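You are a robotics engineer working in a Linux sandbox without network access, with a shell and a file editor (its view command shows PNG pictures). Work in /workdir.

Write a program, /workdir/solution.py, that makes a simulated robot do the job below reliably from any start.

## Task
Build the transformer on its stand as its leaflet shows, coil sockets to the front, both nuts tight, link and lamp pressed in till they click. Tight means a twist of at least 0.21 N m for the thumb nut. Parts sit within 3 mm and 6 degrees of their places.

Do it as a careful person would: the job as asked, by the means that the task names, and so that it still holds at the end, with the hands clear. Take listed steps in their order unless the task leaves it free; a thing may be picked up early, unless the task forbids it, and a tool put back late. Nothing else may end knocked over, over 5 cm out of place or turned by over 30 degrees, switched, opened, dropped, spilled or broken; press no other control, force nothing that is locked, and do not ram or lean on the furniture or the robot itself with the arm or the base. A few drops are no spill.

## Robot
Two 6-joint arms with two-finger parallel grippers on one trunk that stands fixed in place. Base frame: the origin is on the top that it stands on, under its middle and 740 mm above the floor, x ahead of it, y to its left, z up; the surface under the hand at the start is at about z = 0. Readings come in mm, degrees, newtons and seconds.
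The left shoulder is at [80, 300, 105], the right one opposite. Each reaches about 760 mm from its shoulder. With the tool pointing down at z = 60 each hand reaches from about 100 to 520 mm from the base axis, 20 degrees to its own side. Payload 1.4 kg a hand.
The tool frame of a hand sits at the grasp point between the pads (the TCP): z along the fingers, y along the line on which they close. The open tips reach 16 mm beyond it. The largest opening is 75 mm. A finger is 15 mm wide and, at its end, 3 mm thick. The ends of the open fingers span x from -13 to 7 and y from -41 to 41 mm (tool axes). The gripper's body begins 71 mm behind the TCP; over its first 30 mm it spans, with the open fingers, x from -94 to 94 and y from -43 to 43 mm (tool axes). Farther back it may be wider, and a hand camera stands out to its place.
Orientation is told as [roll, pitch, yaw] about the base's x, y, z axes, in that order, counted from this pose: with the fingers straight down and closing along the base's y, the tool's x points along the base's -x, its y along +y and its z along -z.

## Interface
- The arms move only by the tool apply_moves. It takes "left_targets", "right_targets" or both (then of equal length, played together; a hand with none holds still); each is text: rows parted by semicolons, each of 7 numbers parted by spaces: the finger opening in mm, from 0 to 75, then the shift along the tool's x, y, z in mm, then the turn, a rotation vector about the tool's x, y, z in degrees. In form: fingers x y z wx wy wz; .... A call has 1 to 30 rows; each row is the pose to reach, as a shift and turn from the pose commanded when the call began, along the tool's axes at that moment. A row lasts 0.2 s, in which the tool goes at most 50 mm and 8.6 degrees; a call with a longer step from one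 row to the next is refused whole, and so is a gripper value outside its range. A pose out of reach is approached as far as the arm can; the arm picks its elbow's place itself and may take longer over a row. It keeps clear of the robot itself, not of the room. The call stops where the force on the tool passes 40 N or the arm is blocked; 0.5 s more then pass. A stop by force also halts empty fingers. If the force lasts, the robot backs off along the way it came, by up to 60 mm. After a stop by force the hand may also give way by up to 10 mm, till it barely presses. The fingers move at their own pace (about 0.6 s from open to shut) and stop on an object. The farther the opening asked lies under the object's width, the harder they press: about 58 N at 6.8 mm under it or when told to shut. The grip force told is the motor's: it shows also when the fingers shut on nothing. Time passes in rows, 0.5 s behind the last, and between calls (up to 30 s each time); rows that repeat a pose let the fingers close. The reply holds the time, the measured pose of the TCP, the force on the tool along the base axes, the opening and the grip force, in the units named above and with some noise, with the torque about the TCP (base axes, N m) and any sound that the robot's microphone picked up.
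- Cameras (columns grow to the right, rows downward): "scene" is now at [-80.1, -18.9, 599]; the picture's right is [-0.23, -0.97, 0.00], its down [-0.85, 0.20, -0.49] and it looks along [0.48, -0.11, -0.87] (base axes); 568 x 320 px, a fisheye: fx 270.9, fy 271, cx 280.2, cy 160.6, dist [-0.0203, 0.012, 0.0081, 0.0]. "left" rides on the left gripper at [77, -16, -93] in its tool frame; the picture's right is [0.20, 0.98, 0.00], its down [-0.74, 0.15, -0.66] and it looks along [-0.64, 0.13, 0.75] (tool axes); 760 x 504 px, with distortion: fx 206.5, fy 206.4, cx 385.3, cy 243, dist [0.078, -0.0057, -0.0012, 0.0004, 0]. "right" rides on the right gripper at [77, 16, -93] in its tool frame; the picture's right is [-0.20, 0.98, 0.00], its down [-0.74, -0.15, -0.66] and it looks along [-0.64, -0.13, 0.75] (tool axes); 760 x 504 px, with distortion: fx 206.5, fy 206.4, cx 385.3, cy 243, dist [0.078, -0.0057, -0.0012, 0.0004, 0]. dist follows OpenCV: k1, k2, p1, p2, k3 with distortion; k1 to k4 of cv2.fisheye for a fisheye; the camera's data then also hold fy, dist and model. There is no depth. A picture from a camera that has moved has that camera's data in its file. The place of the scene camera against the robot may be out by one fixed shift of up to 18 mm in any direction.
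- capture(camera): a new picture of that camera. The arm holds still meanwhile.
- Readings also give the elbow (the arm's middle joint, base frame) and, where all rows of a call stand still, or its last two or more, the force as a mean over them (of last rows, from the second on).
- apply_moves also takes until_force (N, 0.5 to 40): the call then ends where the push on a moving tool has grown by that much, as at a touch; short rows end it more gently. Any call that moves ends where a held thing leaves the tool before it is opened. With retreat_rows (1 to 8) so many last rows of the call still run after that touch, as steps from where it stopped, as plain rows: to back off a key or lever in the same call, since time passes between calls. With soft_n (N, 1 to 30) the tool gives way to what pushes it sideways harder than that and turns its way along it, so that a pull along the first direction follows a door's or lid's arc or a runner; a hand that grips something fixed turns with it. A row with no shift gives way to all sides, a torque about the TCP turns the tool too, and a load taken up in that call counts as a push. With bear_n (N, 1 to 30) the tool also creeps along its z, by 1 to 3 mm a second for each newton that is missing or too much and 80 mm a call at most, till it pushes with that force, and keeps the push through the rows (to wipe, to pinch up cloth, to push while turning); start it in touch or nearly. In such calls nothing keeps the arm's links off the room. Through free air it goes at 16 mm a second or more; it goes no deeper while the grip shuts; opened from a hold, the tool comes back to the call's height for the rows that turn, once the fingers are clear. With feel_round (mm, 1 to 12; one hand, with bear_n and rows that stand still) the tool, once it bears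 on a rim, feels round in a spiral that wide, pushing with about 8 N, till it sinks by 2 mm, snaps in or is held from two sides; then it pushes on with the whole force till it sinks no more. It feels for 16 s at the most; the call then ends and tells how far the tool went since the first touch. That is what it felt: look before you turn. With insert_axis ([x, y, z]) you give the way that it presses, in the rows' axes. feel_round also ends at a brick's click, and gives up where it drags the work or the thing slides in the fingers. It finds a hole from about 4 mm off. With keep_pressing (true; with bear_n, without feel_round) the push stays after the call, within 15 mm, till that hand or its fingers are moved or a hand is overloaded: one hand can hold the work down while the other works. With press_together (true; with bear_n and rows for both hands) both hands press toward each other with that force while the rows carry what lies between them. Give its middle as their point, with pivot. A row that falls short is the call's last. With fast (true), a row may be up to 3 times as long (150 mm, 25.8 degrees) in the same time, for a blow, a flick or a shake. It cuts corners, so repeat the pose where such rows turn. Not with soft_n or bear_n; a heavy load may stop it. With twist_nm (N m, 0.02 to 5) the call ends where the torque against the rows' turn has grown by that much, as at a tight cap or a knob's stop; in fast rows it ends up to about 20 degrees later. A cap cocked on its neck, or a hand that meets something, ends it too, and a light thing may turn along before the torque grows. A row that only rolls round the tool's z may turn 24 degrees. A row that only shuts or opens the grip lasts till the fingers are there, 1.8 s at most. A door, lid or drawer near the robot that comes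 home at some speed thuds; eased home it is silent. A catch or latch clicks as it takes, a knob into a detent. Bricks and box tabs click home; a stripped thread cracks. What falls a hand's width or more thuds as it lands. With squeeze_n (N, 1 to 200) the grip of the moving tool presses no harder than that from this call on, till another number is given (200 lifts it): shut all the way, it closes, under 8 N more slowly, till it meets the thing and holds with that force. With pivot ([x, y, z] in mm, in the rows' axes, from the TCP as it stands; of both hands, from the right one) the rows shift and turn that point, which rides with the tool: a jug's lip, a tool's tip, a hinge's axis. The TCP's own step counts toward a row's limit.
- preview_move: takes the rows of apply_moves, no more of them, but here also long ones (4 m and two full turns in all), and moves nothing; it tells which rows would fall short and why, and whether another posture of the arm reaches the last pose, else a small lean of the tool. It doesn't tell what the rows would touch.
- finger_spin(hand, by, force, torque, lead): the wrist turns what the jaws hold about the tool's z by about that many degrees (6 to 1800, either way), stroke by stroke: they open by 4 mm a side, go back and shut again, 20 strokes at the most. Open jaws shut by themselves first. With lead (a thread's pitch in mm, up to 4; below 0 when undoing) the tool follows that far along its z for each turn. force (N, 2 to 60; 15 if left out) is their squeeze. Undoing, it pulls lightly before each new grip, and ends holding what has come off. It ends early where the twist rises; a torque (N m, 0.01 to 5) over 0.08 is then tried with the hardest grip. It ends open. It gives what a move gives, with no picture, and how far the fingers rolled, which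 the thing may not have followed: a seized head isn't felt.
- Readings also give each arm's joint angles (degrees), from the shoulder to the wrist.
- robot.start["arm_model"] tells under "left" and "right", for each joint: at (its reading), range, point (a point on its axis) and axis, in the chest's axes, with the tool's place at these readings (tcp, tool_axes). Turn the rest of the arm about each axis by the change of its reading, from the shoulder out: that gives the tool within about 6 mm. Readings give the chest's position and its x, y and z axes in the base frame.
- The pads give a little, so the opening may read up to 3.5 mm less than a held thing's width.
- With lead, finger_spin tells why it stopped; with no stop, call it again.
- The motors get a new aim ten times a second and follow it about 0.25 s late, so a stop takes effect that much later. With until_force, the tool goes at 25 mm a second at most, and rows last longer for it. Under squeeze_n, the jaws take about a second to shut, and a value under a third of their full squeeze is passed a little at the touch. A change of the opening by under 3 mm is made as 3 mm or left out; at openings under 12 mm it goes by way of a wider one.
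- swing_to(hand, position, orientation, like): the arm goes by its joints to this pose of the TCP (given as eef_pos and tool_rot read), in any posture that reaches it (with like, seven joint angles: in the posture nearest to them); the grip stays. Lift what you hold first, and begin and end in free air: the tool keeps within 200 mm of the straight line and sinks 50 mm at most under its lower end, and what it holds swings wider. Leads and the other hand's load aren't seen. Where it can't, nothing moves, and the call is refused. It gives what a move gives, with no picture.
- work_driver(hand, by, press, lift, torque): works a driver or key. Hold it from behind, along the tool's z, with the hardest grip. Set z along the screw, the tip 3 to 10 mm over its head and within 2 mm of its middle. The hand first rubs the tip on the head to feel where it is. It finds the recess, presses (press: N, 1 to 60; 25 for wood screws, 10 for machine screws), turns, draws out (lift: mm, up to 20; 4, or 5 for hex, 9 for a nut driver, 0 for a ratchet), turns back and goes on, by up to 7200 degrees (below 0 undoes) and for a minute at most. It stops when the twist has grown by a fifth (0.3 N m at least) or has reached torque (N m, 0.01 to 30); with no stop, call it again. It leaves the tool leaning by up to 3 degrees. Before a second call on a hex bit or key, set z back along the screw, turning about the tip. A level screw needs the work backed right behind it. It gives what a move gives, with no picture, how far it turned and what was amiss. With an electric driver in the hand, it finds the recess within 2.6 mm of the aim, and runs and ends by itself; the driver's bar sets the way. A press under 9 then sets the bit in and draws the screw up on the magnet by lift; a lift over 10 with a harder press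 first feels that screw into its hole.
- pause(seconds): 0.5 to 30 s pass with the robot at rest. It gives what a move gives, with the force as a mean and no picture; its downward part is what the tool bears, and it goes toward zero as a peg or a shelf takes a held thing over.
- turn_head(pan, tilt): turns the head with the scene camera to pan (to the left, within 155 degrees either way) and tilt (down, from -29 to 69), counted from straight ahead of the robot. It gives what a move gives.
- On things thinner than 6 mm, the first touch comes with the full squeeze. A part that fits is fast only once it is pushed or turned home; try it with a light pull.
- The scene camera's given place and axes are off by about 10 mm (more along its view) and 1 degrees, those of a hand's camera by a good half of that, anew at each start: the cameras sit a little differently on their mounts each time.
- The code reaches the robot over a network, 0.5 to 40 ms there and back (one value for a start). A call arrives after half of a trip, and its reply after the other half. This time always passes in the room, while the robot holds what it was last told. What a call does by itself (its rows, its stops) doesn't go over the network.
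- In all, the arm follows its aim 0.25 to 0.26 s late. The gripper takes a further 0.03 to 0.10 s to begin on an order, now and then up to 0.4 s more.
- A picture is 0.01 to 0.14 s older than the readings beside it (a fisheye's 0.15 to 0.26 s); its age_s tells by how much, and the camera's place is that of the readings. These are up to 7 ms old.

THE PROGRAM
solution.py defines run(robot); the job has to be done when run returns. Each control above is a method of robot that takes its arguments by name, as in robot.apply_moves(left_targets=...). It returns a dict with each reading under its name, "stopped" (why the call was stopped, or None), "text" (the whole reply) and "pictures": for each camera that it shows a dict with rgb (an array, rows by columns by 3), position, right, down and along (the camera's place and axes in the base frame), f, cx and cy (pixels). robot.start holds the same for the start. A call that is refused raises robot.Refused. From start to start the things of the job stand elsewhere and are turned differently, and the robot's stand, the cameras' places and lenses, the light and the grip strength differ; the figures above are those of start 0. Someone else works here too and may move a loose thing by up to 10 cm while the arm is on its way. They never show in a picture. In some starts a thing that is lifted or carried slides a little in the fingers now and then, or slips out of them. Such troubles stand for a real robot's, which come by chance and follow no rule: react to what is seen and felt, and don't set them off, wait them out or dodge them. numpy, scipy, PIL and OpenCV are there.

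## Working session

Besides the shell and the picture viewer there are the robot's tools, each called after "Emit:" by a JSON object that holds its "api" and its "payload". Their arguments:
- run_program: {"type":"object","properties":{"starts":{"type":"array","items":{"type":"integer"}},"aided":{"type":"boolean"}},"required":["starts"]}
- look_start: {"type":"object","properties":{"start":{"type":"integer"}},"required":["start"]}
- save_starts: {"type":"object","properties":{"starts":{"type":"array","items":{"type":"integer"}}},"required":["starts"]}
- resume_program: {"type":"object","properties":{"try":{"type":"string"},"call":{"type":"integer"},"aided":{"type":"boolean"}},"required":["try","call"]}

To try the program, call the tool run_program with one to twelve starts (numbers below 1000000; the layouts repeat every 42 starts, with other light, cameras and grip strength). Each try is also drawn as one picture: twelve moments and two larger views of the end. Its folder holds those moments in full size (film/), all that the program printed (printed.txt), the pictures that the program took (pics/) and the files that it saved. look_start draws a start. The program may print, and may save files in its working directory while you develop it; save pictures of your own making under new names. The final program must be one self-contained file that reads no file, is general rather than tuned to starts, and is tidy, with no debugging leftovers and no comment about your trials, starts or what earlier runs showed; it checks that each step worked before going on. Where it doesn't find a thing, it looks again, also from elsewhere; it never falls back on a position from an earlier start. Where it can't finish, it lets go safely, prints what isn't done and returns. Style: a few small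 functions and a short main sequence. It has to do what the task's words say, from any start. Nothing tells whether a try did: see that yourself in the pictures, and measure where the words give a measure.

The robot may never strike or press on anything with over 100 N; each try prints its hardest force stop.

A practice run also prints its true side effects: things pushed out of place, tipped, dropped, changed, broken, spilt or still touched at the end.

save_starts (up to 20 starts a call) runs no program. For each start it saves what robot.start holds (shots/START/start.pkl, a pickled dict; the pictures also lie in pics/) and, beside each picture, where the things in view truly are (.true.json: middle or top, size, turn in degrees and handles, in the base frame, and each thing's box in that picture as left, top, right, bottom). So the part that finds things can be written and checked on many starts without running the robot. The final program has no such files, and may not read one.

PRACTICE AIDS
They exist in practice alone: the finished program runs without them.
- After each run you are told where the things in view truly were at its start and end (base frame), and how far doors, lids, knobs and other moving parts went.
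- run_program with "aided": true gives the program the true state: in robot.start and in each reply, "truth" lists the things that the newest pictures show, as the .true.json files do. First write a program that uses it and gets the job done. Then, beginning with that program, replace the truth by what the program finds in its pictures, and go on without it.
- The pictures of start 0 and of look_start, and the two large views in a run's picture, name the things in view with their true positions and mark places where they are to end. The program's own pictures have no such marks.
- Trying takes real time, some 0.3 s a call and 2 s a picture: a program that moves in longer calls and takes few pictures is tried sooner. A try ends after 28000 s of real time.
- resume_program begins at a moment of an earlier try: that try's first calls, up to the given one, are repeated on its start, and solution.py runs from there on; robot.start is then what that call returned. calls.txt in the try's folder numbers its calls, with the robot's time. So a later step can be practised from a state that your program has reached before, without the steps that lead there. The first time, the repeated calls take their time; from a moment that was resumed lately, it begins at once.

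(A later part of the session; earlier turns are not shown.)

```bash
cd /workdir; cat src/f_arm.py src/g_things.py
```

```text
# ---------------------------------------------------------------- an arm and its camera

class Calibration:
    """Where the hand truly is for given joint readings, learned from pictures of the stand.

    Its numbers: the base's displacement (6), joint offsets (6), the camera's displacement on its mount (6), sag (6).
    """
    MEAN = np.r_[np.zeros(18), 0, .05, .05, .5, .5, 0]
    SIGMA = np.r_[20, 20, 5, .8, .8, 1.5, .6, .6, .6, 2.5, 2.5, 2.5,
                  5.5, 5.5, 5.5, .5, .5, .5, .001, .05, .1, .25, .25, .001]
    NOISE = spread(.3, .3, .3, .08, .08, .08)

    def __init__(self, side, mount):
        self.side, self.given_mount, self.sightings = side, mount, []
        self.numbers, self.covariance = self.MEAN, spread(*self.SIGMA)

    def base(self, numbers):
        return pose(SHOULDER[self.side]) @ twist(numbers[:6]) @ pose(-SHOULDER[self.side])

    def bend(self, q, numbers):
        return numbers[6:12] + numbers[18:] * own_weight(self.side, q)

    def mount(self):
        return self.given_mount @ twist(self.numbers[12:18])

    def tool(self, q, numbers=None):
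        numbers = self.numbers if numbers is None else numbers
        return self.base(numbers) @ forward(self.side, q + self.bend(q, numbers))

    def camera(self, q, numbers=None):
        numbers = self.numbers if numbers is None else numbers
        return self.tool(q, numbers) @ self.given_mount @ twist(numbers[12:18])

    def joints(self, T):
        q = backward(self.side, inv(self.base(self.numbers)) @ T)
        return q - self.bend(q - self.bend(q, self.numbers), self.numbers)

    def doubt(self, q):
        """Covariance of the camera's pose."""
        back = inv(self.camera(q))
        J = np.stack([untwist(back @ self.camera(q, self.numbers + step)) / .01 for step in .01 * np.eye(24)], -1)
        return J @ self.covariance @ np.swapaxes(J, -1, -2) + self.NOISE

    def learn(self, q, camera, information):
        weight = np.linalg.cholesky(inv(inv(information + 1e-4 * np.eye(6)) + self.NOISE)).T
        self.sightings.append((q, inv(camera), weight))
        qs, backs, weights = (np.array(column) for column in zip(*self.sightings))

        def misses(numbers):
            miss = (weights @ untwist(backs @ self.camera(qs, numbers))[..., None]).ravel()
            return np.r_[miss / (1 + (miss / 3) ** 2) ** .25, (numbers - self.MEAN) / self.SIGMA]
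        solved = least_squares(misses, self.numbers, x_scale=self.SIGMA, max_nfev=12)
        self.numbers, self.covariance = solved.x, inv(solved.jac.T @ solved.jac)


FRICTION_LAG = np.array([.2, .4, .33, .25, .28, .27])
GEAR_PLAY = np.array([.14, 0, 0, 0, 0, 0])
SOFTNESS = np.array([.68, .68, .68, 5.7, 5.7, 5.7])
OPEN = 75.
PALM_SHAPE = Shape([("iron", box((-100, 12), pm(62), (-100, -60)))])


class Arm:
    """Moves by joint angles. The joints trail their command, so it leads them by friction, load and a learned sag."""

    def __init__(self, robot, side, snaps):
        self.robot, self.side, self.snaps = robot, side, snaps
        self.q, self.way, self.sag, self.fix = np.zeros(6), np.zeros(6), np.zeros(6), EYE
        self.opening = self.last_opening = OPEN
        self.held = self.grip = self.grip_doubt = self.plan = None
        self.load, self.lever, self.troubles = np.zeros(3), np.zeros(3), []
        self.read(robot.start)
        self.aim, self.command = self.q, forward(side, self.q)
        self.model = Calibration(side, inv(self.command) @ given_pose(robot.start["pictures"][side]))

    def read(self, reply):
        rotation = Rotation.from_euler("xyz", reply[self.side + "_tool_rot"], degrees=True).as_matrix()
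        self.measured = pose(reply[self.side + "_eef_pos"], rotation) @ DOWN
        exact = backward(self.side, self.measured)
        told = (np.delete(reply[self.side + "_joint angles"], 2) - [0, 0, 0, 0, 90, 0]) * MIRRORED[self.side]
        motors = exact if abs(exact - told).max() < 5 else told
        dragged = self.q.clip(motors - GEAR_PLAY, motors + GEAR_PLAY)
        self.q = np.where(abs(motors - self.q) > 1, motors - GEAR_PLAY * self.way, dragged)
        self.width, self.reply = reply[self.side + "_width"], reply
        if "snap" in reply.get("text", "").partition("heard")[2]:
            self.snaps.append(reply["clock"])
        note("text", reply.get("text", ""))

    def tool(self):
        return self.fix @ self.model.tool(self.q)

    def joints(self, T):
        return self.model.joints(inv(self.fix) @ T)

    def lead(self, q):
        return self.sag + (FRICTION_LAG + GEAR_PLAY) * self.way + self.give(q, self.load, self.lever)

    def give(self, q, force, point=np.zeros(3)):
        """How far the command must lie beyond the joints for the hand to exert a force at that point of the tool."""
        return SOFTNESS * joint_torques(self.side, q, [(5, apply(TOOL, point[None])[0], force)])

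    def send(self, aims, **options):
        """Command these poses of the motors' tool frame, with more between them where a step is too long for a row."""
        rows = []
        for a, b in zip([self.command, *aims], aims):
            far, turned = apart(a, b)
            rows += list(a @ twist(np.linspace(0, untwist(inv(a) @ b), int(max(far / 48, turned / 8.4)) + 2)[1:]))
        for part in np.array_split(rows, -(-len(rows) // 30)):
            steps = untwist(inv(self.command) @ part)
            text = ";".join(" ".join(f"{v:.3f}" for v in (self.opening, *step)) for step in steps)
            self.read(self.robot.apply_moves(**{self.side + "_targets": text}, **options))
            self.command, stopped = self.measured if self.reply["stopped"] else part[-1], self.reply["stopped"]
            if not stopped and "as far as the arm can" in self.reply["text"]:
                self.start_over("out of reach")
            if stopped:
                raise Failed(f"the {self.side} arm was stopped: {stopped}")

    def start_over(self, trouble):
        """Give the robot a new command where the hand is, since it is not known how much of the last one it took."""
        for height in (0, 10, 25, 50):
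            with suppress(self.robot.Refused):
                goal, angles = above(self.measured, height), list(self.reply[self.side + "_tool_rot"])
                self.read(self.robot.swing_to(hand=self.side, position=goal[:3, 3].tolist(), orientation=angles))
                self.command = self.measured if self.reply["stopped"] else goal
                break
        raise Failed(f"the {self.side} arm's move is {trouble}")

    def go(self, path, free=True, fade=False, **options):
        """Run through joint angles, a row each. In free air, what is left of the error is learned."""
        moving = np.ptp(np.vstack([self.aim, path]), axis=0) > .04
        rows = []
        for q in path:
            self.way, self.aim = moving * np.where(abs(q - self.aim) > .004, np.sign(q - self.aim), self.way), q
            self.sag = self.sag * (1 - .1 * fade)
            rows.append(q + self.lead(q))
        self.send(forward(self.side, np.array(rows)), **options)
        note("move", self, path[-1], rows[-1], options)
        if free and abs(self.aim - self.q).max() > 4:
            self.start_over("blocked")
        if free:
            self.sag, self.aim = self.sag + .8 * (self.aim - self.q), self.q

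    def fingers(self, opening, squeeze=200):
        self.last_opening, self.opening = self.opening or self.last_opening, opening
        self.send(self.command[None], squeeze_n=squeeze)
        note("move", self, self.aim, self.aim, {})

    def bear(self, load):
        """Change, by and by, the force that the hand is to exert."""
        self.load = load
        before, after = backward(self.side, self.command), self.aim + self.lead(self.aim)
        self.send(forward(self.side, np.linspace(before, after, int(abs(after - before).max() / 2) + 2)[1:]))

    def relax(self):
        """Stop pushing, turning and carrying."""
        self.aim, self.way = self.q, np.zeros(6)
        self.bear(np.zeros(3))

    def line(self, goal, step=6.):
        """Rows along the straight way to a tool pose."""
        start = self.fix @ self.model.tool(self.aim)
        far, turned = apart(start, goal)
        shares = np.linspace(0, 1, int(max(far / step, turned / 4)) + 2)[1:]
        return self.joints(start @ twist(np.outer(shares, untwist(inv(start) @ goal))))

    def settle(self, goal, play=1., points=np.array([[0, 0, 10.]])):
        """Steer onto a tool pose until these points of the tool's frame are within play of their places."""
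        for k in range(10):
            self.go(self.line(goal))
            miss = apply(self.tool(), points) - apply(goal, points)
            if norm(miss * [1, 1, .5], axis=1).max() < play * (1 + k / 10):
                break
            if k and norm(miss, axis=1).max() > 6:
                raise Failed(f"something is in the {self.side} hand's way")
        note("settle", k, miss.ravel())

    def rise(self, height):
        """Go straight up, as far as the joints let it."""
        path = self.line(above(self.tool(), height), 8)
        path = path[np.cumprod(joint_room(self.side, path) > min(1.5, joint_room(self.side, self.aim) - .1)) > 0]
        if len(path):
            self.go(path)

    def holds(self):
        return self.plan.hold.matches(self.width)

    def paced(self, corners, speed=30.):
        """Rows along straight lines in joint space, which start and end gently."""
        legs = [np.linspace(a, b, 20, endpoint=False) for a, b in zip([self.aim, *corners], corners)]
        fine = np.vstack([*legs, corners[-1]])
        tools = forward(self.side, fine)
        far, turned = apart(tools[:-1], tools[1:])
        turned = np.maximum(turned, abs(np.diff(fine, axis=0)).max(1))
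        length = np.r_[0, np.cumsum(np.maximum(far / speed, turned / 6) + 1e-9)]
        n = int(length[-1]) + 3
        steps = np.minimum(np.minimum(np.arange(1, n + 1), np.arange(n, 0, -1)), 2.5)
        at = np.cumsum(steps) / steps.sum() * length[-1]
        return np.stack([np.interp(at, length, column) for column in fine.T], 1)

    def camera(self):
        return self.tool() @ self.model.mount()

    def capture(self):
        return View(self.robot.capture(camera=self.side)["pictures"][self.side], self.camera(), self.riders(), self.q)

    def locate(self, view, fixed, others, doubt, rounds):
        """Tell from the fixed things in a picture where the camera was. Returns whether that worked."""
        fit = align(view, [(shape, inv(view.pose) @ T) for shape, T in fixed], view.pose, doubt, others, rounds)
        view.fit = fit  # dev
        if fit.share < (.54 if rounds == 3 else .42) or fit.support < 60 * rounds:
            return False
        view.pose = view.pose @ inv(fit.pose) @ view.pose
        if not self.held:
            self.model.learn(view.joints, view.pose, fit.information / 2)
        self.fix = view.pose @ inv(self.model.camera(view.joints))
        return True

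    def calibrate(self, views, stand):
        """Go over the first pictures again, now that all of them tell roughly where each was taken."""
        for _ in range(2):
            for view in views:
                view.pose = self.model.camera(view.joints)
            self.model.sightings = []
            views = [view for view in views if self.locate(view, [(STAND, stand)], [], spread(5, 5, 5, 1, 1, 1), 2)]
        for view in views:
            view.pose = self.model.camera(view.joints)
        self.fix = EYE
        return views

    def riders(self):
        hand = inv(self.model.mount())
        fingers = [(FINGER_SHAPE, hand @ np.diag([1, s, 1, 1]) @ shift(y=self.width / 2)) for s in pm(1)]
        return fingers + [(PALM_SHAPE, hand)]

    def see_grip(self, view, others):
        """Measure how the held thing lies in the fingers, where it may have slid. Returns whether it was made out."""
        tool, group = view.pose @ inv(self.model.mount()), [(self.held.shape, inv(self.grip))]
        sliding = np.outer(*[np.r_[tool[Z, :3] * [1, 0, 1], 0, 0, 0]] * 2)
        doubt = narrow = self.grip_doubt + spread(.15, .1, .15, .1, .3, .1) + sliding / 2
        fit = align(view, group, tool, doubt, others)
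        wider = narrow + 25 * sliding + [spread(0, 0, 0, 0, 3, 0), spread(2.5, .5, 2.5, 1.5, 4, 1)]
        for wide in wider if fit.share < .5 else []:
            slid = align(view, group, tool, wide, others, 3)
            if slid.share > fit.share + .08 and (slid.pose - tool)[Z, 3] < 4:
                fit, doubt = slid, wide
        before = self.grip  # dev
        if fit.share > .3:
            self.grip, self.grip_doubt = self.grip @ inv(fit.pose) @ tool, inv(inv(doubt) + fit.information / 10)
        note("grip", round(fit.share, 2), untwist(inv(self.grip) @ before))
        view.add_rider(self.held.shape, inv(view.pose) @ tool @ inv(self.grip))
        return fit.share > .3

    def body(self):
        points = hand_points(self.width if self.held else self.opening)
        return np.vstack([points, apply(inv(self.grip), np.vstack(self.held.shape.skins))]) if self.held else points

    def detours(self, goal, count):
        """Random ways to the goal over raised postures, each as its corners."""
        for _ in range(count):
            rise = RNG.uniform(0, 90, 2) * RNG.integers(2, size=2)
            ends = self.model.joints(above(self.model.tool(np.array([self.aim, goal])), rise))
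            lift = RNG.normal([0, -1, 0, 0, 0, 0], [.2, .3, .5, .5, .1, .1], (2, 6)) * RNG.uniform(0, 35, (2, 1))
            between = np.linspace(*ends, 101)[[RNG.integers(30), -1 - RNG.integers(30)]]
            if joint_room(self.side, ends).min() > min(1.5, joint_room(self.side, self.aim) - .2):
                yield [ends[0], *np.clip(between + lift, LIMITS[0] + 6, LIMITS[1] - 6), ends[1], goal]

    def hazard(self, corners, body, terrain):
        """How near a way passes to the obstacles and the joints' stops. It may begin in touch with them."""
        q = self.paced(corners, 9.)
        points, room = with_wrist(body, self.model.tool(q), q), joint_room(self.side, q)
        penalty = terrain.penalty(points) + 3 * (points[..., Z].min(1) < 50) + 5 * (room < 5) + 1000 * (room < 1)
        penalty[np.cumprod(penalty >= 1000) > 0] = 100
        return penalty.sum() + 1e4 * (penalty.max() >= 1000)

    def route(self, goal, terrain):
        """The corners of a clear way to the goal: straight if it can be, else over raised postures."""
        body, routes, best = self.body()[::2], [[goal]], (np.inf, None)
        for count in (60, 200, 400):
            routes += self.detours(goal, count)
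            lengths = [abs(np.diff([self.aim] + corners, axis=0)).max(1).sum() / 8 for corners in routes]
            for length, corners in sorted(zip(lengths, routes), key=first):
                if length < best[0]:
                    best = min(best, (length + self.hazard(corners, body, terrain), corners), key=first)
            if best[0] < 1e4:
                return best[1]
        raise Failed(f"the {self.side} arm has no clear way")

    def travel(self, goal, terrain):
        corners = self.route(goal, terrain)
        self.go(np.vstack([self.paced(corners), goal]), fade=True)
        self.fix = EYE


# ---------------------------------------------------------------- the things of the job

PAD = np.array([(x, 0, z) for x in np.arange(-19.5, 7) for z in np.arange(-19.5, 16) if x > .9 * z - 20])


class Hold:
    """Grips (tool poses on a shape) for pinches given as (centre, closing axis); slight grips cost more."""

    def __init__(self, shape, rests, width, pinches, clearance=10, cost=0):
        self.width, self.opening, self.hand = width, width + clearance, hand_points(width + clearance)
        across = {X: turn(Z, 90), Y: EYE, Z: turn(X, 90)}
        depths = shift(z=-np.array([0, 4, 8, 10.5, 12.5, 14.5, 17]))
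        ways = turn(Y, np.arange(0, 360, 7.5))[:, None, None] @ turn(Z, [[0], [180]]) @ depths
        grips = np.vstack([shift(*centre) @ across[axis] @ ways.reshape(-1, 4, 4) for centre, axis in pinches])
        near = hand_points(width + 4)[::2]
        grips = grips[[shape.depth(apply(T, near)).min() > .9 for T in grips]]
        touch = np.array([shape.depth(apply(T, PAD + [0, width / 2 - .8, 0])) < 0 for T in grips])
        centres = touch @ PAD / (touch.sum(1, keepdims=True) + 1e-9)
        firm = (touch * norm(PAD - centres[:, None], axis=-1)).sum(1) ** (1 / 3)
        lever = abs(apply(grips, centres[:, None])[:, 0] - shape.middle)[:, Y] * abs(grips[:, X, Y])
        clear = np.any([apply(rest @ grips, near[::2])[..., Z].min(1) > .8 for rest in rests], 0)
        keep = clear & (firm > .42 * firm.max())
        self.grips, self.costs = grips[keep], (cost + 25 * (1 - firm / firm.max()) + (lever / 8) ** 2)[keep]

    def matches(self, width):
        return -4.5 < width - self.width < 3


class Thing:
    """A part goes to its place on its mate. It comes down over the last entry mm and must fit span mm to either side.

    It stands proud by so many mm till it is screwed or pressed home. Its rests are the attitudes in which it can be
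    found, the usual one first. It looks the same after each of its turns.
    """

    def __init__(self, name, shape, rests=UPRIGHT, mate=None, place=EYE, holds=(), turns=(0, 180),
                 entry=0., span=0., proud=0., mass=0.):
        self.name, self.shape, self.mate, self.place = name, shape, mate, place
        self.entry, self.span, self.proud = entry, span, proud
        self.rests, self.turns = [above(resting(shape, rest), rest[Z, 3]) for rest in rests], turn(Z, turns)
        self.weight = np.array([0, 0, 9.81 * mass])
        self.holds = [Hold(shape, [rest @ T for rest in self.rests for T in self.turns[:2]], *hold) for hold in holds]
        self.lose(None)

    def lose(self, near, views=()):
        """Forget where it is. It was last near that pose, and these pictures were taken since."""
        self.pose, self.last_seen, self.views, self.seated = None, near, list(views), False

    def target(self):
        return (self.mate.pose if self.mate.seated else self.mate.target()) @ self.place

    def levelled(self):
        """Its pose when seated, without the errors in height and tilt, which its support rules out."""
        return self.target() @ twist(untwist(inv(self.target()) @ self.pose) * [1, 1, 0, 0, 0, 1])


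class Nut(Thing):
    """A thumb nut, with the arm and grip that turn it, the angle of its facets and the bias in its measured height.

    One that lies hub up is first stood on its rim, where the hand can bring it only with a slight lean.
    """

    def __init__(self, name, stand, y):
        rests, turns = turn(Y, [0, 90, 96, 180]), np.arange(0, 360, 15).reshape(2, -1).T.ravel()
        holds = [(30, [((0, 0, 7.5), Y)])]
        super().__init__(name, NUT, rests, stand, shift(0, y, 117.5), holds, turns, entry=16.5, proud=8, mass=.05)
        self.arm, self.grip, self.angle, self.bias = None, None, 0., 0.


def make_coil(colour, core, y):
    rests, holds = UPRIGHT + ON_END + ON_FACE[:1] + UPSIDE_DOWN, [(48, [((0, 0, 42), X), ((0, 0, 42), Y)])]
    return Thing(colour + " coil", coil_shape(colour), rests, core, shift(0, y, 20), holds, [0],
                 entry=50, span=14, mass=.22)


def make_plug(name, shape, rests, mate, pins, height, upright_hold):
    """A plug is held by its ends, at that height over its pins' tips, or else from its top to its foot."""
    holds = [(30, [((0, 0, height), Y)]), (30, [((0, 0, height), Y)], 6, 15), (*upright_hold, 8, 15)]
    return Thing(name, shape, rests, mate, shift(SOCKET_X, 0, SOCKET_TOP - pins), holds, entry=pins, span=9.5, proud=4)


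def parts_list(stand):
    """The parts in the order of the leaflet."""
    core = Thing("core", CORE, UPRIGHT + ON_FACE[:1], stand, shift(z=15.5),
                 [(20, [((0, LEG_Y, 60), Y), ((0, 0, 10), X)])], entry=5.5, span=30, mass=.55)
    red, blue = make_coil("red", core, LEG_Y), make_coil("blue", core, -LEG_Y)
    yoke = Thing("yoke", YOKE, UPRIGHT, stand, shift(z=85.5), [(20, [((0, 0, 10), X)])], span=20, mass=.27)
    bar = Thing("clamp bar", BAR, UPRIGHT, stand, shift(z=105.5), [(24, [((0, y, 6), X) for y in (0, 30, 55)])],
                entry=28.5, span=POST_Y, mass=.13)
    nuts = Nut("left nut", stand, POST_Y), Nut("right nut", stand, -POST_Y)
    link = make_plug("link", LINK, ON_FACE[:1] + [shift(z=5.5)] + ON_END[:1], red, 15, 26,
                     (21, [((5, y, 25.5), Z) for y in (-10, -4, -2, 0, 2, 4, 10)]))
    lamp = make_plug("lamp", LAMP, ON_FACE[:1] + ON_END[:1], blue, 13.2, 22.5,
                     (18.3, [((6, y, 22.35), Z) for y in (-13, -10, 10, 13)]))
    return [core, red, blue, yoke, bar, *nuts, link, lamp]
```

```bash
cd /workdir; cat src/h_cell.py src/i_plan.py
```

```text
# ---------------------------------------------------------------- the bench and what is known about it

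WITHIN_REACH = np.array([330, 0]), (200, 500)


class Cell:
    """What is known about the bench, and the arms that work on it."""

    def __init__(self, robot):
        self.robot, self.stand, self.holder = robot, Thing("stand", STAND), Thing("holder", HOLDER)
        self.parts = parts_list(self.stand)
        self.things = [self.stand, self.holder] + self.parts
        self.snaps = []
        self.arms = {side: Arm(robot, side, self.snaps) for side in ("right", "left")}
        self.ground, self.bench = robot_ground(dict.fromkeys(self.arms, EYE)), {}
        self.litter = self.bare = np.zeros(MAP_SIZE, np.uint8)

    def find_stand(self):
        picture = self.robot.start["pictures"]["scene"]
        for pan in (-15, -45, 20, None):
            view = View(picture, given_pose(picture))
            view.table = bench_colour(view)
            rating, T = search([view], STAND, UPRIGHT, [], *WITHIN_REACH, self.ground, np.arange(-45, 46, 5), 8)
            if rating > .2:
                self.stand.pose, self.stand.seated = shift(*T[:2, 3]) @ turn(Z, untwist(T)[5]), True
                self.ground = np.maximum(self.ground, boards(self.litter, self.bare, T))
                return
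            if pan is not None:
                self.robot.turn_head(pan=pan, tilt=58)
                picture = self.robot.capture(camera="scene")["pictures"]["scene"]
        raise Failed("the stand is nowhere in sight")

    def known(self, *left_out, seated=(True, False)):
        return [(t.shape, t.pose) for t in self.things
                if t.pose is not None and t not in left_out and t.seated in seated]

    def terrain(self, *left_out, floor=0, turn_of=None):
        """The obstacles as they are, or as they will be when a certain part has its turn."""
        due = [t for t in self.parts[:self.parts.index(turn_of)] if not t.seated] if turn_of else []
        things = self.known(*left_out, *due) + [(t.shape, t.target()) for t in due]
        return Terrain(np.maximum(self.ground, floor), things, self.litter)

    def look(self, arm, rounds=1):
        """A picture from the hand, which also tells where the hand is and how it holds what it holds."""
        view = arm.capture()
        view.table = self.bench[arm.side] = self.bench[arm.side] if arm.side in self.bench else bench_colour(view)
        view.grip_seen = arm.held and arm.see_grip(view, self.known())
        doubt = arm.model.doubt(arm.q) * (6 if arm.held else 2 * rounds)
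        if len(arm.model.sightings) < 2:
            view.pose, doubt = onto_green(view, self.stand.pose, doubt / 3), doubt / 12
        view.located = arm.locate(view, self.known(seated=[True]), self.known(seated=[False]), doubt, rounds)
        if not view.located:
            view.pose = arm.camera()
        note("look", arm, view)
        return view

    def track(self, view, thing, slide, least=.35, discoloured=.52):
        """Measure anew where a thing is that is known to within so many mm and degrees. Returns whether it was there.

        The least share of its outline that must show is higher where the colours do not agree.
        """
        others, shape = self.known(thing), thing.shape
        doubt = level_spread(thing.pose, slide, slide, slide / 3, 25 / shape.reach)
        fit = align(view, [(shape, EYE)], thing.pose, doubt, others)
        alike = likeness([view], shape, fit.pose, others)[0]
        note("track", thing.name, round(fit.share, 2), round(fit.support), round(alike, 2), untwist(inv(thing.pose) @ fit.pose))
        if fit.share > (least if alike > (-.11 if shape is LAMP else .1) else discoloured):
            thing.pose = fit.pose
        return thing.pose is fit.pose

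    def check(self, arm, thing, slide):
        """Look at a thing that should be near the hand, and give it up as lost if it isn't."""
        view = self.look(arm)
        if not self.track(view, thing, slide, .47 if thing.shape is NUT else .35):
            thing.lose(thing.pose, [view])
            raise Failed(f"the {thing.name} is not where it was")

    def viewpoints(self, arm, target, terrain, lowest=150):
        """Many raised postures that face the target, with their cameras' poses."""
        bearing = np.degrees(np.arctan2(*(target - SHOULDER[arm.side])[1::-1]))
        q = RNG.uniform([bearing - 50, -45, 35, -40, -30, -105], [bearing + 50, 45, 130, 10, 30, 105], (6000, 6))
        q[:, 3] += 180 - q[:, 1] - q[:, 2]
        tools = arm.model.tool(q)
        over_bench = (abs(tools[:, Z, 3] - lowest - 55) < 55) & (tools[:, X, 3] > 110)
        keep = np.flatnonzero(over_bench & (joint_room(arm.side, q) > 6))[:500]
        keep = keep[terrain.penalty(with_wrist(hand_points(OPEN)[::4], above(tools[keep], -15), q[keep])) == 0]
        return q[keep], tools[keep] @ arm.model.mount()

    def sight(self, arm, cameras, points, near=300):
        """How well each camera pose would show each point, from 0 to 1."""
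        local = apply(inv(cameras), points)
        shown = View(self.robot.start["pictures"][arm.side], EYE, arm.riders()).shows(local)[1]
        return shown * np.minimum(1, near ** 2 * cameras[:, None, Z, 3] / norm(local, axis=-1) ** 3)

    def area(self):
        return self.stand.pose[:3, 3] - [30, 0, 0], (290, 340)

    def survey(self, arm, count):
        """Look at the stand and the bench round it from postures that also teach the most about the arm."""
        terrain = self.terrain(floor=90)
        q, cameras = self.viewpoints(arm, self.stand.pose[:3, 3], terrain)
        cells = Chart(*self.area(), 30, 0).points.reshape(-1, 3)
        stand, bench = (self.sight(arm, cameras, points) for points in (apply(self.stand.pose, STAND.corners), cells))
        stand = stand.mean(1) ** .5 * (stand > 0).mean(1) ** 3
        unseen, views = np.ones(len(cells)), []
        while len(views) < count + 6 and sum(view.located for view in views) < count:
            lesson = np.linalg.slogdet(arm.model.doubt(q) / Calibration.NOISE.diagonal())[1] if views else 30
            gain = (lesson + 4) * stand + 50 * (bench * unseen).mean(1) * bool(views) - abs(q - arm.q).max(1) / 60
            best = gain.argmax()
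            self.move(arm, q[best], terrain)
            views.append(self.look(arm, 3))
            unseen, stand[best] = unseen * (1 - .8 * bench[best]), 0
        views = arm.calibrate(views, self.stand.pose)
        if len(views) < 4:
            arm.model = Calibration(arm.side, arm.model.given_mount)
            raise Failed(f"the {arm.side} hand's camera does not find the stand")
        return views

    def peek(self, points, weights=1.):
        """A picture from the posture, of either arm, that shows the weighted points best."""
        terrain, options, weights = self.terrain(floor=75), [], weights * np.ones(len(points))
        for arm in self.arms.values():
            q, cameras = self.viewpoints(arm, weights @ points / weights.sum(), terrain, 110)
            gain = self.sight(arm, cameras, points, 150) @ weights * RNG.uniform(.6, 1, len(q))
            options += [(gain.max(), arm, q[gain.argmax()])] if len(q) else []
        _, arm, q = max(options, key=first)
        self.move(arm, q, terrain)
        return self.look(arm)

    def find(self, thing, rests, views, centre, half, tries=8):
        """Search the pictures for a thing, and take more while it isn't clearly seen. Returns whether it was found."""
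        cells, examined = Chart(centre, half, 25, 0).points.reshape(-1, 3), []
        cells = cells[(self.ground.ravel()[cells_of(cells)] == 0) & (cells[:, X] > 30)]
        ground = raised(self.ground, [apply(self.stand.pose, STAND.solids[0][1])])
        for _ in range(tries):
            rating, T = search(views, thing.shape, rests, self.known(), centre, half, ground) if views else (0, None)
            earlier = [r for r, place in examined if rating > .1 and norm(T[:3, 3] - place) < 30]
            note("find", thing.name, round(rating, 2), None if T is None else T[:3, 3], earlier)
            if max(rating, np.mean(earlier + [rating])) > SURE - .08 * len(earlier):
                thing.pose = T
                return True
            if rating > .1 and len(earlier) < 2:
                examined.append((rating, T[:3, 3]))
                views.append(self.peek(apply(T, thing.shape.corners)))
            else:
                unseen = np.prod([1 - .8 * view.clearness(cells, self.known()) for view in views], 0)
                views.append(self.peek(cells, unseen ** 2))
        return False

    def in_place(self, view, thing, **shares):
        """Whether a picture shows the thing sitting in its place. If it is not even near it, it is lost."""
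        place = thing.pose = above(thing.target(), thing.proud)
        if self.track(view, thing, 2.5, **shares):
            off = untwist(inv(place) @ thing.pose)
            note("seated", thing.name, off)
            allowed = np.array([2.6 if thing.entry else 1.7, 3, 3.5]) * (1 + thing.proud / 2)
            thing.seated = all([norm(off[:2]), abs(off[Z]), norm(off[3:])] < allowed)
            if thing.seated:
                thing.pose = above(place, np.clip(off[Z], -thing.proud, 0)) if thing.proud else thing.levelled()
        else:
            thing.lose(place)
        return thing.seated

    def holding(self, thing):
        return next((arm for arm in self.arms.values() if arm.held is thing), None)

    def find_if_lost(self, thing):
        """Look at the thing's place if it may have fallen in, then round where it was last, then everywhere."""
        last, views, areas = thing.last_seen, list(thing.views), [self.area()]
        if thing.pose is not None or self.holding(thing):
            return
        if last is not None:
            areas.insert(0, (last[:3, 3], 140, 4))
            for _ in range(2 if thing.mate.seated and norm((last - thing.target())[:2, 3]) < 30 else 0):
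                if thing.pose is None:
                    views.append(self.peek(apply(thing.target(), thing.shape.corners)))
                    self.in_place(views[-1], thing, least=.42, discoloured=.55)
        rests = thing.rests + [above(rest, PLATE_TOP) for rest in thing.rests]
        if thing.pose is None and not any(self.find(thing, rests, views, *area) for area in areas):
            raise Failed(f"the {thing.name} is nowhere in sight")

    def map_ground(self, views):
        bases = dict.fromkeys(SHOULDER, EYE) | {side: a.model.base(a.model.numbers) for side, a in self.arms.items()}
        cluttered, self.bare = clutter(views, self.known())
        self.ground = np.maximum(robot_ground(bases), boards(cluttered, self.bare, self.stand.pose))
        self.litter = cv2.dilate(cv2.morphologyEx(cluttered, cv2.MORPH_OPEN, disc(8)), disc(6))

    def park(self, arm, terrain):
        goal = PARKED * MIRRORED[arm.side]
        if abs(arm.q - goal).max() > 5:
            arm.travel(goal, terrain)

    def move(self, arm, q, terrain):
        for other in self.arms.values():
            if other is not arm:
                self.park(other, terrain)
        arm.travel(q, terrain)

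    def travel(self, arm, tool):
        self.move(arm, arm.model.joints(tool), self.terrain())


# ---------------------------------------------------------------- choosing a hand and a grip

LIFT, STANDOFF, EASY = 45., 12., 60.
LEANS = shift(z=10) @ turn(X, [0, -10, 10]) @ shift(z=-10)
Plan = namedtuple("Plan", "cost arm hold grip lean pose direct")


def push(tools, force):
    """A downward force that leans a little the way the fingers point, which spares the soft wrist."""
    return force * (tools[..., :3, Z] * [.25, .25, 0] - EYE[Z, :3])


def effort(arm, hand, stages, grips, terrain, force=0.):
    """Cost of following a thing through each series of poses (rows) in each grip (columns), given the hand's points.

    At the first pose of a series the hand pushes down with that force; the last pose is in free air.
    """
    tools = stages[:, None] @ grips[:, None]
    cost, ok = np.full(tools.shape[:2], np.inf), tools[:, :, 0, Z, Z] < -.15
    tools = tools[ok]
    q = arm.model.joints(tools)
    pushing = [q[:, :1] + arm.give(q[:, :1], push(tools[:, :1], force))] if force else []
    room, stretch = joint_room(arm.side, np.concatenate([q] + pushing, 1)).min(-1), np.exp((40 - q[:, 0, 2]) / 10)
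    own = 10 * (1 + tools[:, 0, Z, Z]) + 25 * np.exp(-room.clip(0) / 8) + stretch * (10 + 40 * (tools[:, 0, Z, 3] > 60))
    own += sum(14 * np.exp(-(abs(q - trouble).max(-1).min(-1) / 12) ** 2) for trouble in arm.troubles)
    own[room < 2] = np.inf
    for k in np.array_split(np.flatnonzero(room >= 2), 1 + len(q) // 100):
        own[k] += terrain.penalty(with_wrist(hand, tools[k, :-1], q[k, :-1])).max(-1, initial=0)
    cost[ok] = np.where(own < 1000, own, np.inf)
    return cost


def lifted(poses):
    return np.stack([poses, above(poses, 25), above(poses, LIFT)], 1)


def arrival(arm, thing, hold, grips, terrain, slack=0.):
    """Cost of putting a thing in its place, for each of its turns (rows) in each grip (columns)."""
    stages = above(thing.target(), slack + np.array([thing.proud, thing.entry + STANDOFF]))
    return effort(arm, hold.hand, stages @ thing.turns[:, None], grips, terrain)


def free_spots(cell, thing, count=200):
    """Poses in which the thing could be put down on a bare part of the bench."""
    n, usual = 20 * count, abs(thing.last_seen[Z, :3] @ thing.rests[0][Z, :3]) > .9 > -thing.last_seen[Z, Z]
    rests = thing.rests[:1] if usual else [rest for rest in thing.rests if rest[Z, Z] > -.9]
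    places = RNG.uniform((140, -420), (450, 200), (n, 2))
    spots = shift(*places.T) @ turn(Z, RNG.uniform(0, 360, n)) @ RNG.choice(rests, n) @ RNG.choice(thing.turns[:2], n)
    points = apply(above(spots, 1.1), np.vstack(thing.shape.skins)[::3])
    bare = cell.bare.ravel()[cells_of(points)].mean(1) > .9
    return spots[bare & (cell.terrain(thing).penalty(points) == 0) & (points[..., Z].min(1) < 5)][:count]


def via(arm, hold, spots, costs, terrain):
    """For each spot, the cost and number of the best grip there, given the grips' costs elsewhere."""
    least, grips, ups = np.zeros(len(spots)), np.zeros(len(spots), int), spots[:, Z, :3].round()
    for up in np.unique(ups, axis=0):
        good, k = np.argsort(np.where(hold.grips[:, :3, Z] @ up < -.55, costs, np.inf))[:40], (ups == up).all(1)
        total = effort(arm, hold.hand, lifted(spots[k]), hold.grips[good], terrain) + costs[good]
        least[k], grips[k] = total.min(1), good[total.argmin(1)]
    return least, grips


def onward(cell, thing, spots):
    """For each spot, what it will cost to take the thing from there to its place."""
    terrain, hold = cell.terrain(thing, turn_of=thing), thing.holds[0]
    return np.min([via(arm, hold, spots, arrival(arm, thing, hold, hold.grips, terrain).min(0) + hold.costs, terrain)[0]
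                   for arm in cell.arms.values()], 0)


def pickups(arm, hold, poses, terrain):
    """For each grip: the least cost of taking a thing up, and with which lean and as which of its like poses."""
    cost = np.vstack([effort(arm, hold.hand, lifted(poses), hold.grips @ lean, terrain) + hold.costs + 20 * (k > 0)
                      for k, lean in enumerate(LEANS)])
    lean, turned = np.divmod(cost.argmin(0), len(poses))
    return arm, hold, cost.min(0), LEANS[lean], poses[turned]


def plan(cell, thing, terrain, direct=True):
    """The best way to pick a thing up, for its place or else for a spot where it can be given a new grip."""
    plans, thing.last_seen = [], thing.pose
    picks = [pickups(*way, thing.pose @ thing.turns, terrain) for way in product(cell.arms.values(), thing.holds)]
    for arm, hold, cost, leans, poses in picks if direct else []:
        put = arrival(arm, thing, hold, hold.grips, terrain)
        total = cost + put.min(0)
        k = total.argmin()
        last = thing.turns[put[:, k].argmin()]
        plans.append(Plan(total[k], arm, hold, last @ hold.grips[k], leans[k], poses[k] @ inv(last), True))
    if not any(p.cost < EASY for p in plans):
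        spots = free_spots(cell, thing)
        rest = np.minimum(onward(cell, thing, spots), 500)
        for arm, hold, cost, leans, poses in picks:
            cost, grips = via(arm, hold, spots, cost, terrain)
            k = grips[(cost + rest).argmin()]
            plans.append(Plan((cost + rest).min(), arm, hold, hold.grips[k], leans[k], poses[k], False))
    best = min(plans, key=first)
    note("plan", thing.name, best.cost.round(), best.arm.side, thing.holds.index(best.hold), best.grip[:3, 1:].T.ravel(), untwist(best.lean)[3], best.direct)
    return best
```

```bash
cd /workdir; cat src/j_skills.py src/k_nuts.py src/m_main.py
```

```text
# ---------------------------------------------------------------- picking and placing

TIPS = np.array([6., 0, 16])


def touches(point, yaws, tilts):
    """Tool poses that set the fingertips on a point from above."""
    return pose(point) @ turn(Z, yaws) @ turn(Y, -tilts) @ DOWN @ pose(-TIPS)


def cheapest(costs, complaint):
    """The arm and the index of the least of the costs that are given for each arm."""
    arm = min(costs, key=lambda arm: costs[arm].min())
    if not np.isfinite(costs[arm].min()):
        raise Failed(complaint)
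    return arm, np.unravel_index(costs[arm].argmin(), costs[arm].shape)


def drag_clear(cell, thing):
    """Press on a thing that lies too close to something else for any grip, and drag it into the open."""
    opening, force, start, terrain = 6, 15, thing.pose, cell.terrain(thing)
    points = apply(start, np.vstack(thing.shape.skins))
    top = points[points[:, Z] > points[:, Z].max() - 2]
    yaws, tilts = np.mgrid[0:360:15, 5:36:5].reshape(2, -1)
    grips = touches(top[norm(top - top.mean(0), axis=1).argmin()], yaws, tilts)
    ways = pose(ring(0, 0, 45, 0)[:, None] * np.linspace(0, 1, 4)[:, None])
    crowding = terrain.penalty(apply(above(ways[:, 1:], 3), points)).sum(1, keepdims=True)
    hand, stages = hand_points(opening), np.concatenate([ways, above(ways[:, -1:], LIFT)], 1)
    costs = {arm: effort(arm, hand, stages, grips, terrain, force) + crowding + (tilts / 10) ** 2
             for arm in cell.arms.values()}
    thing.lose(start)
    arm, (way, k) = cheapest(costs, f"the {thing.name} is out of reach")
    note("drag", thing.name, costs[arm].min(), arm.side, ways[way, -1, :2, 3], yaws[k], tilts[k])
    arm.opening, arm.lever, thing.pose = opening, TIPS, start
    cell.travel(arm, above(grips[k], 35))
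    cell.check(arm, thing, 3)
    goal = thing.pose @ inv(start) @ grips[k]
    thing.lose(start)
    arm.settle(above(goal, 5), 1, TIPS[None])
    arm.go(arm.line(goal, 3), free=False)
    arm.bear(push(goal, force))
    arm.go(arm.line(ways[way, -1] @ goal, 3), free=False)
    arm.relax()
    arm.rise(35)


def pick(cell, thing, direct):
    """Take a thing up. Returns the arm that holds it."""
    way = plan(cell, thing, cell.terrain(thing), direct)
    if not np.isfinite(way.cost):
        drag_clear(cell, thing)
        raise Failed(f"the {thing.name} had no room for a grip")
    arm, tool = way.arm, way.grip @ way.lean
    arm.plan, arm.opening, thing.pose = way, way.hold.opening, way.pose
    cell.travel(arm, above(thing.pose @ tool, LIFT))
    cell.check(arm, thing, 3)
    arm.settle(above(thing.pose @ tool, 24), 2)
    cell.check(arm, thing, 1.5)
    arm.settle(above(thing.pose @ tool, 1.5))
    arm.settle(thing.pose @ tool, .8)
    arm.grip = inv(thing.pose) @ arm.tool() @ inv(way.lean)
    arm.grip_doubt = spread(1.2, .6, 1.2, 1, 2, 1) + spread(0, .1, 0, .6, 0, 0) * untwist(way.lean)[3] ** 2
    arm.fingers(0)
    note("width", arm.width)
    if not arm.holds():
        raise Failed(f"the fingers missed the {thing.name}")
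    arm.held, thing.pose = thing, None
    arm.load, arm.lever = thing.weight, apply(inv(arm.grip), thing.shape.middle[None])[0]
    arm.rise(max(LIFT, thing.entry + 6))
    cell.look(arm)
    cell.snaps.clear()
    return arm


def line_up(cell, arm, height):
    """Bring the held thing to that height over its place, as the camera sees it."""
    thing = arm.held
    for k in range(4):
        view = cell.look(arm)
        if not view.grip_seen:
            arm.plan = arm.plan._replace(direct=False)
            raise Failed(f"the {thing.name} is not to be seen in the fingers")
        if thing.mate is not cell.stand and cell.track(view, thing.mate, .5):
            thing.mate.pose = thing.mate.levelled()
        goal, ends = above(thing.target(), height) @ arm.grip, apply(inv(arm.grip), box([0], pm(thing.span), [0]))
        miss = apply(arm.tool(), ends) - apply(goal, ends)
        note("miss", miss.ravel())
        if k and norm(miss * [1, 1, .5], axis=1).max() < .5:
            return
        arm.settle(goal, .4 if k else 1.5, ends)
        if k and norm(miss, axis=1).max() < 3:
            return


def lower(arm, goal, rest=0., widest=5):
    """Go down till rest mm over the goal, circling with a light push where it sticks. Returns whether it got there."""
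    radius = 0
    aim = left = arm.tool()[Z, 3] - goal[Z, 3]
    while True:
        left = min(left, arm.tool()[Z, 3] - goal[Z, 3])
        note("lower", round(aim, 1), radius, (arm.tool() - goal)[:3, 3])
        if left < rest + 2.2 and aim < rest - 1:
            return True
        if left - aim < 3.5:
            aim = max(aim - 6, left - 6.5, rest - 2)
            arm.go(arm.line(above(goal, aim), 3), free=False)
        elif radius < widest:
            radius, aim = radius + 1, left - 3 - radius / 2
            arm.go(arm.joints(pose(ring(0, 0, radius + .5, aim, 8)) @ goal), free=False)
        else:
            return False


def let_go(arm):
    arm.relax()
    arm.held.pose, arm.held = arm.tool() @ inv(arm.grip), None
    arm.fingers(arm.plan.hold.opening)


def put_down(cell, arm):
    """Put the held thing on a free spot, if possible on one from which it is easy to take to its place."""
    thing, terrain = arm.held, cell.terrain()
    spots = free_spots(cell, thing, 400)
    cost = np.min([effort(arm, arm.plan.hold.hand, lifted(above(spots, gap)), arm.grip[None], terrain)[:, 0] + 200 * gap
                   for gap in (2.5, 8, 16)], 0)
    if not np.isfinite(cost).any():
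        raise Failed(f"there is no room to put the {thing.name} down")
    spot = spots[(cost + np.minimum(onward(cell, thing, spots), 500)).argmin()]
    cell.travel(arm, above(spot, LIFT) @ arm.grip)
    cell.look(arm)
    arm.settle(above(spot, 8) @ arm.grip, 2)
    lower(arm, spot @ arm.grip, widest=0)
    let_go(arm)
    arm.rise(28)
    cell.check(arm, thing, 3)


def suits(cell, arm):
    """Whether the grip, as it has turned out, lets the held thing go to its place."""
    cost = arrival(arm, arm.held, arm.plan.hold, arm.grip[None], cell.terrain(), 1)[:, 0]
    note("suits", cost.min())
    arm.grip = arm.held.turns[cost.argmin()] @ arm.grip
    return cost.min() < arm.plan.cost + 40


def insert(cell, arm):
    """Carry the held thing to its place and lower it as far as it goes by itself."""
    thing = arm.held
    cell.travel(arm, above(thing.target(), thing.entry + STANDOFF) @ arm.grip)
    for attempt in range(5):
        line_up(cell, arm, max(thing.entry, 2) + 3)
        goal = thing.target() @ arm.grip
        entered = lower(arm, goal, thing.proud, 5 if thing.entry else 0)
        off = (arm.tool() - goal)[:3, 3]
        if entered if thing.entry else off[Z] < 4 + attempt and norm(off[:2]) < 1.5 + attempt / 3:
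            note("inserted", thing.name, attempt)
            return
        arm.go(arm.line(above(goal, thing.entry + 7)))
    arm.plan = arm.plan._replace(direct=False)
    raise Failed(f"the {thing.name} does not go into its place")


def set_in(cell, arm):
    """Put the held thing in its place, back off and see that it sits there."""
    thing = arm.held
    insert(cell, arm)
    let_go(arm)
    thing.pose = above(thing.target(), thing.proud)
    arm.rise(28)
    if not cell.in_place(cell.look(arm), thing, discoloured=.35):
        raise Failed(f"the {thing.name} is not seen to sit in its place")


def press_home(cell, plug):
    """Press on both ends of a plug with the fingertips, harder and harder till it clicks."""
    opening, top = 19, plug.shape.solids[0][1][:, Z].max()
    yaws, tilts = np.mgrid[-36:37:6, 25:55:2.5].reshape(2, -1)
    grips, terrain = touches((-1, 0, top), yaws, tilts), cell.terrain(plug)
    hand, stages = hand_points(opening), lifted(plug.target()[None])
    costs = {arm: effort(arm, hand, stages, grips, terrain, 24)[0] + (yaws / 8) ** 2 for arm in cell.arms.values()}
    arm, k = cheapest(costs, f"no hand can press on the {plug.name}")
    note("pressing", plug.name, costs[arm].min(), arm.side, yaws[k], tilts[k])
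    arm.opening, arm.lever, goal = opening, TIPS, plug.target() @ grips[k]
    cell.travel(arm, above(goal, 35))
    for height, play in (25, 2), (7, .8):
        cell.look(arm)
        arm.settle(above(goal, height), play, TIPS[None])
    arm.go(arm.line(goal, 3), free=False)
    for force in range(6, 37, 3):
        if not cell.snaps and (arm.tool() - goal)[Z, 3] > -4 - force / 3:
            arm.bear(push(arm.tool(), force))
            note("press", force, untwist(inv(plug.target()) @ arm.tool() @ inv(grips[k])), arm.reply[arm.side + "_contact_force"])
    arm.relax()
    arm.rise(35)
    if not cell.snaps:
        plug.lose(plug.pose)
        raise Failed(f"the {plug.name} does not click")
    plug.pose = plug.target()


# ---------------------------------------------------------------- the nuts

PITCH, STROKE = 1.25, 80.
FACET, ACROSS_FACETS = 45, 27.5
IDLE, SNUG, TIGHT = .09, .12, .45


def nut_height(cell, nut):
    """Look how high the nut is over its place. If it is not made out, go by the turns that it was given."""
    fit = align(cell.look(nut.arm), [(NUT, EYE)], nut.pose, spread(.2, .2, 2, .1, .1, .1), cell.known(nut))
    note("gap", round(fit.share, 2), round(fit.pose[Z, 3] - nut.target()[Z, 3], 2))
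    return (fit.pose[Z, 3] - nut.bias if fit.share > .38 else nut.pose[Z, 3]) - nut.target()[Z, 3]


def choose_turning_grip(cell, nut):
    """An arm and an upright grip with room for whole strokes."""
    hold, terrain = nut.holds[0], cell.terrain(nut)
    tilts = np.degrees(np.arccos(-hold.grips[:, Z, Z].clip(-1, 1)))
    grips, costs = hold.grips[tilts < 47], (hold.costs + (tilts / 8) ** 2)[tilts < 47]
    moments = [*product((0, nut.proud), (0, STROKE / 2, STROKE)), (28, 0)]
    stages = [above(nut.target(), height) @ turn(Z, -angle) for height, angle in moments] @ nut.turns[:, None]
    efforts = {arm: effort(arm, hold.hand, stages, grips, terrain) + costs for arm in cell.arms.values()}
    nut.arm, (turned, k) = cheapest(efforts, f"no hand can turn the {nut.name}")
    nut.grip = above(nut.turns[turned] @ grips[k], 1)
    note("turning", nut.name, efforts[nut.arm].min(), nut.arm.side, nut.grip[:3, 1:].T.ravel())


def reach_nut(cell, nut):
    arm, tool = nut.arm, nut.pose @ nut.grip
    arm.opening = nut.holds[0].opening
    cell.travel(arm, above(tool, 20))
    cell.look(arm)
    arm.settle(above(tool, 14), 2)
    arm.settle(tool)


def roll(nut, angle, free=True):
    """Turn the hand about the post till it is so many degrees clockwise of its grip. Returns the twist it feels."""
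    arm = nut.arm
    now = -untwist(inv(nut.pose) @ arm.fix @ arm.model.tool(arm.aim) @ inv(nut.grip))[5]
    tools = nut.pose @ turn(Z, -np.linspace(now, angle, int(abs(angle - now) / 7) + 2)[1:]) @ nut.grip
    arm.go(arm.joints(tools), free)
    if free and apart(arm.tool(), tools[-1])[0] > 2.5:
        arm.settle(tools[-1], 1.5)
    note("stroke", angle, round(arm.reply[arm.side + "_ft_torque"][Z] - IDLE, 2), untwist(inv(nut.pose @ turn(Z, -angle)) @ arm.tool() @ inv(nut.grip)), arm.width, free)
    return arm.reply[arm.side + "_ft_torque"][Z] - IDLE


def grasp(nut, squeeze=200):
    nut.arm.fingers(0, squeeze)
    if not nut.holds[0].matches(nut.arm.width):
        if (nut.pose - nut.target())[Z, 3] > nut.proud - PITCH:
            nut.lose(nut.pose)
        raise Failed(f"the fingers missed the {nut.name}")


def release(nut, turned):
    nut.pose = above(nut.pose, -PITCH * turned / 360)
    nut.arm.fingers(nut.holds[0].opening)


def spin(nut):
    """A quick stroke with a light grip. Returns the twist at its end."""
    grasp(nut, 25)
    felt = roll(nut, STROKE, free=False)
    release(nut, STROKE)
    roll(nut, 0)
    return felt


def run_down(cell, nut, clearance=.7):
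    """Spin the nut down to just over the bar, which one nut alone would lever off the yoke."""
    fall, fresh = PITCH * STROKE / 360, nut.arm is None
    if fresh:
        choose_turning_grip(cell, nut)
        nut.pose = above(nut.target(), nut.proud)
    reach_nut(cell, nut)
    if fresh:
        nut.bias = nut_height(cell, nut) - nut.proud
    for _ in range(6):
        gap = nut_height(cell, nut)
        nut.pose, last = above(nut.target(), gap), gap < 2.2
        for _ in range(min(12, round((gap - clearance) / fall) - (0 if last else 3))):
            if spin(nut) > .08 and last:
                break
        if last:
            return nut.arm.rise(20)
    raise Failed(f"the {nut.name} does not run down its post")


def grip_facets(nut):
    """Shut the fingers hard where the knurl is narrowest, since elsewhere they roll off it."""
    for _ in range(7):
        roll(nut, nut.angle)
        grasp(nut)
        if nut.arm.width < ACROSS_FACETS:
            return
        release(nut, 0)
        nut.angle = (nut.angle + FACET / 7) % FACET
    grasp(nut)


def tighten(cell, nut, limit):
    """Turn the nut in small steps till it takes that twist. Returns the degrees that it gave."""
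    step, total = 2 if limit > SNUG else 6, 0
    reach_nut(cell, nut)
    while total < 720:
        grip_facets(nut)
        for angle in np.arange(nut.angle + step, STROKE, step):
            felt = roll(nut, angle, free=False)
            if felt > limit:
                break
        nut.arm.relax()
        release(nut, angle - nut.angle)
        total, nut.angle = total + angle - nut.angle, angle % FACET
        if felt > limit:
            nut.arm.rise(20)
            note("tight", nut.name, limit, round(total), round(felt, 2))
            return total
    raise Failed(f"the {nut.name} does not get tight")


# ---------------------------------------------------------------- the job

def recover(cell):
    """After a mishap: note what was dropped and where, free the fingers of whatever isn't carried, and go up."""
    for arm in cell.arms.values():
        if arm.held and not arm.holds():
            arm.held.lose(arm.tool() @ inv(arm.grip))
            arm.held = None
        if arm.opening == 0 and not arm.held:
            arm.relax()
            arm.fingers(min(OPEN, max(arm.width + 8, arm.last_opening)))
        arm.aim, arm.way, arm.sag = arm.q, np.zeros(6), np.zeros(6)
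        arm.load = arm.held.weight if arm.held else np.zeros(3)
        if arm.tool()[Z, 3] < 170:
            arm.troubles.append(arm.q)
            arm.rise(max(30, arm.held.entry + 6 if arm.held else 0))


def persist(step, cell, *details, tries=10):
    """Carry out a step, and take it up again after each mishap."""
    for arm in cell.arms.values():
        arm.troubles.clear()
    for attempt in range(tries):
        try:
            if attempt:
                recover(cell)
            return step(cell, *details)
        except (*MISHAPS, cell.robot.Refused) as mishap:
            print(f"Mishap: {mishap}.")
            note("mishap", str(mishap), "" if isinstance(mishap, Failed) else traceback.format_exc()); checkpoint(cell, "mishap")
            reason = mishap
    raise Failed(reason)


def get_bearings(cell):
    """Find the stand, calibrate each arm that can work at it, find the parts and map the bench."""
    cell.find_stand()
    views = []
    for side, arm in list(cell.arms.items()):
        if norm((cell.stand.pose[:3, 3] - SHOULDER[side])[:2]) < 590:
            with suppress(Failed):
                views += persist(Cell.survey, cell, arm, 7, tries=3)
                continue
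        cell.park(cell.arms.pop(side), cell.terrain(floor=75))
    if not cell.arms:
        raise Failed("neither hand's camera finds the stand")
    cell.map_ground(views)
    cell.find(cell.holder, cell.holder.rests, views, *cell.area(), 3)
    for part in cell.parts:
        cell.find(part, part.rests[:2 if part.shape is LINK else 1], views, *cell.area())
    for part in cell.parts:
        with suppress(Failed):
            cell.find_if_lost(part)
    cell.map_ground(views)


def bring_within_reach(cell, thing):
    """Move a part now if the transformer is going to be in the way of picking it up."""
    cell.find_if_lost(thing)
    if thing.pose is not None:
        later = plan(cell, thing, cell.terrain(thing, turn_of=thing)).cost
        if later < 80 or plan(cell, thing, cell.terrain(thing), False).cost > later - 15:
            return
    put_down(cell, cell.holding(thing) or pick(cell, thing, False))


def install(cell, thing):
    """Take a part to its place, by way of a free spot if it needs a new grip."""
    for _ in range(4):
        arm = cell.holding(thing) or pick(cell, thing, True)
        if arm.plan.direct and suits(cell, arm):
            return set_in(cell, arm)
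        put_down(cell, arm)
    raise Failed(f"no grip on the {thing.name} suits its place")


def assemble(cell, part):
    """Install a part. A nut is then run down its post, a plug pressed home."""
    cell.find_if_lost(part)
    if not part.seated:
        install(cell, part)
    if part.proud:
        (run_down if part.shape is NUT else press_home)(cell, part)


def clamp(cell, nuts):
    """Tighten the nuts in turn till neither gives any more."""
    for nut in nuts:
        persist(tighten, cell, nut, SNUG)
    for _ in range(6):
        if max(persist(tighten, cell, nut, TIGHT) for nut in nuts) < 11:
            return
    raise Failed("the nuts keep giving")


def withdraw(cell):
    """Put down whatever is still held, and take the hands clear."""
    recover(cell)
    for arm in cell.arms.values():
        if arm.held:
            put_down(cell, arm)
    for arm in cell.arms.values():
        cell.park(arm, cell.terrain())


def build(cell, to_do):
    """The steps of the leaflet. Each is struck off the list when it is done."""
    core, red, blue, yoke, bar, left_nut, right_nut, link, lamp = cell.parts
    get_bearings(cell)
    checkpoint(cell, "survey")
    for part in bar, link, lamp:
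        persist(bring_within_reach, cell, part)
    for part in core, red, blue, yoke, bar, left_nut, right_nut:
        persist(assemble, cell, part)
        to_do.remove(part.name)
        checkpoint(cell, part.name.split()[0])
    clamp(cell, [right_nut, left_nut])
    to_do.remove("tightening")
    checkpoint(cell, "tight")
    for part in link, lamp:
        persist(assemble, cell, part)
        to_do.remove(part.name)
        checkpoint(cell, part.name)


def run(robot):
    cell = Cell(robot)
    to_do = [part.name for part in cell.parts] + ["tightening"]
    try:
        build(cell, to_do)
        print("The transformer is built.")
    except (*MISHAPS, robot.Refused) as reason:
        print(f"Giving up: {reason}. Not done: {', '.join(to_do)}.")
    with suppress(Failed):
        persist(withdraw, cell, tries=3)
```

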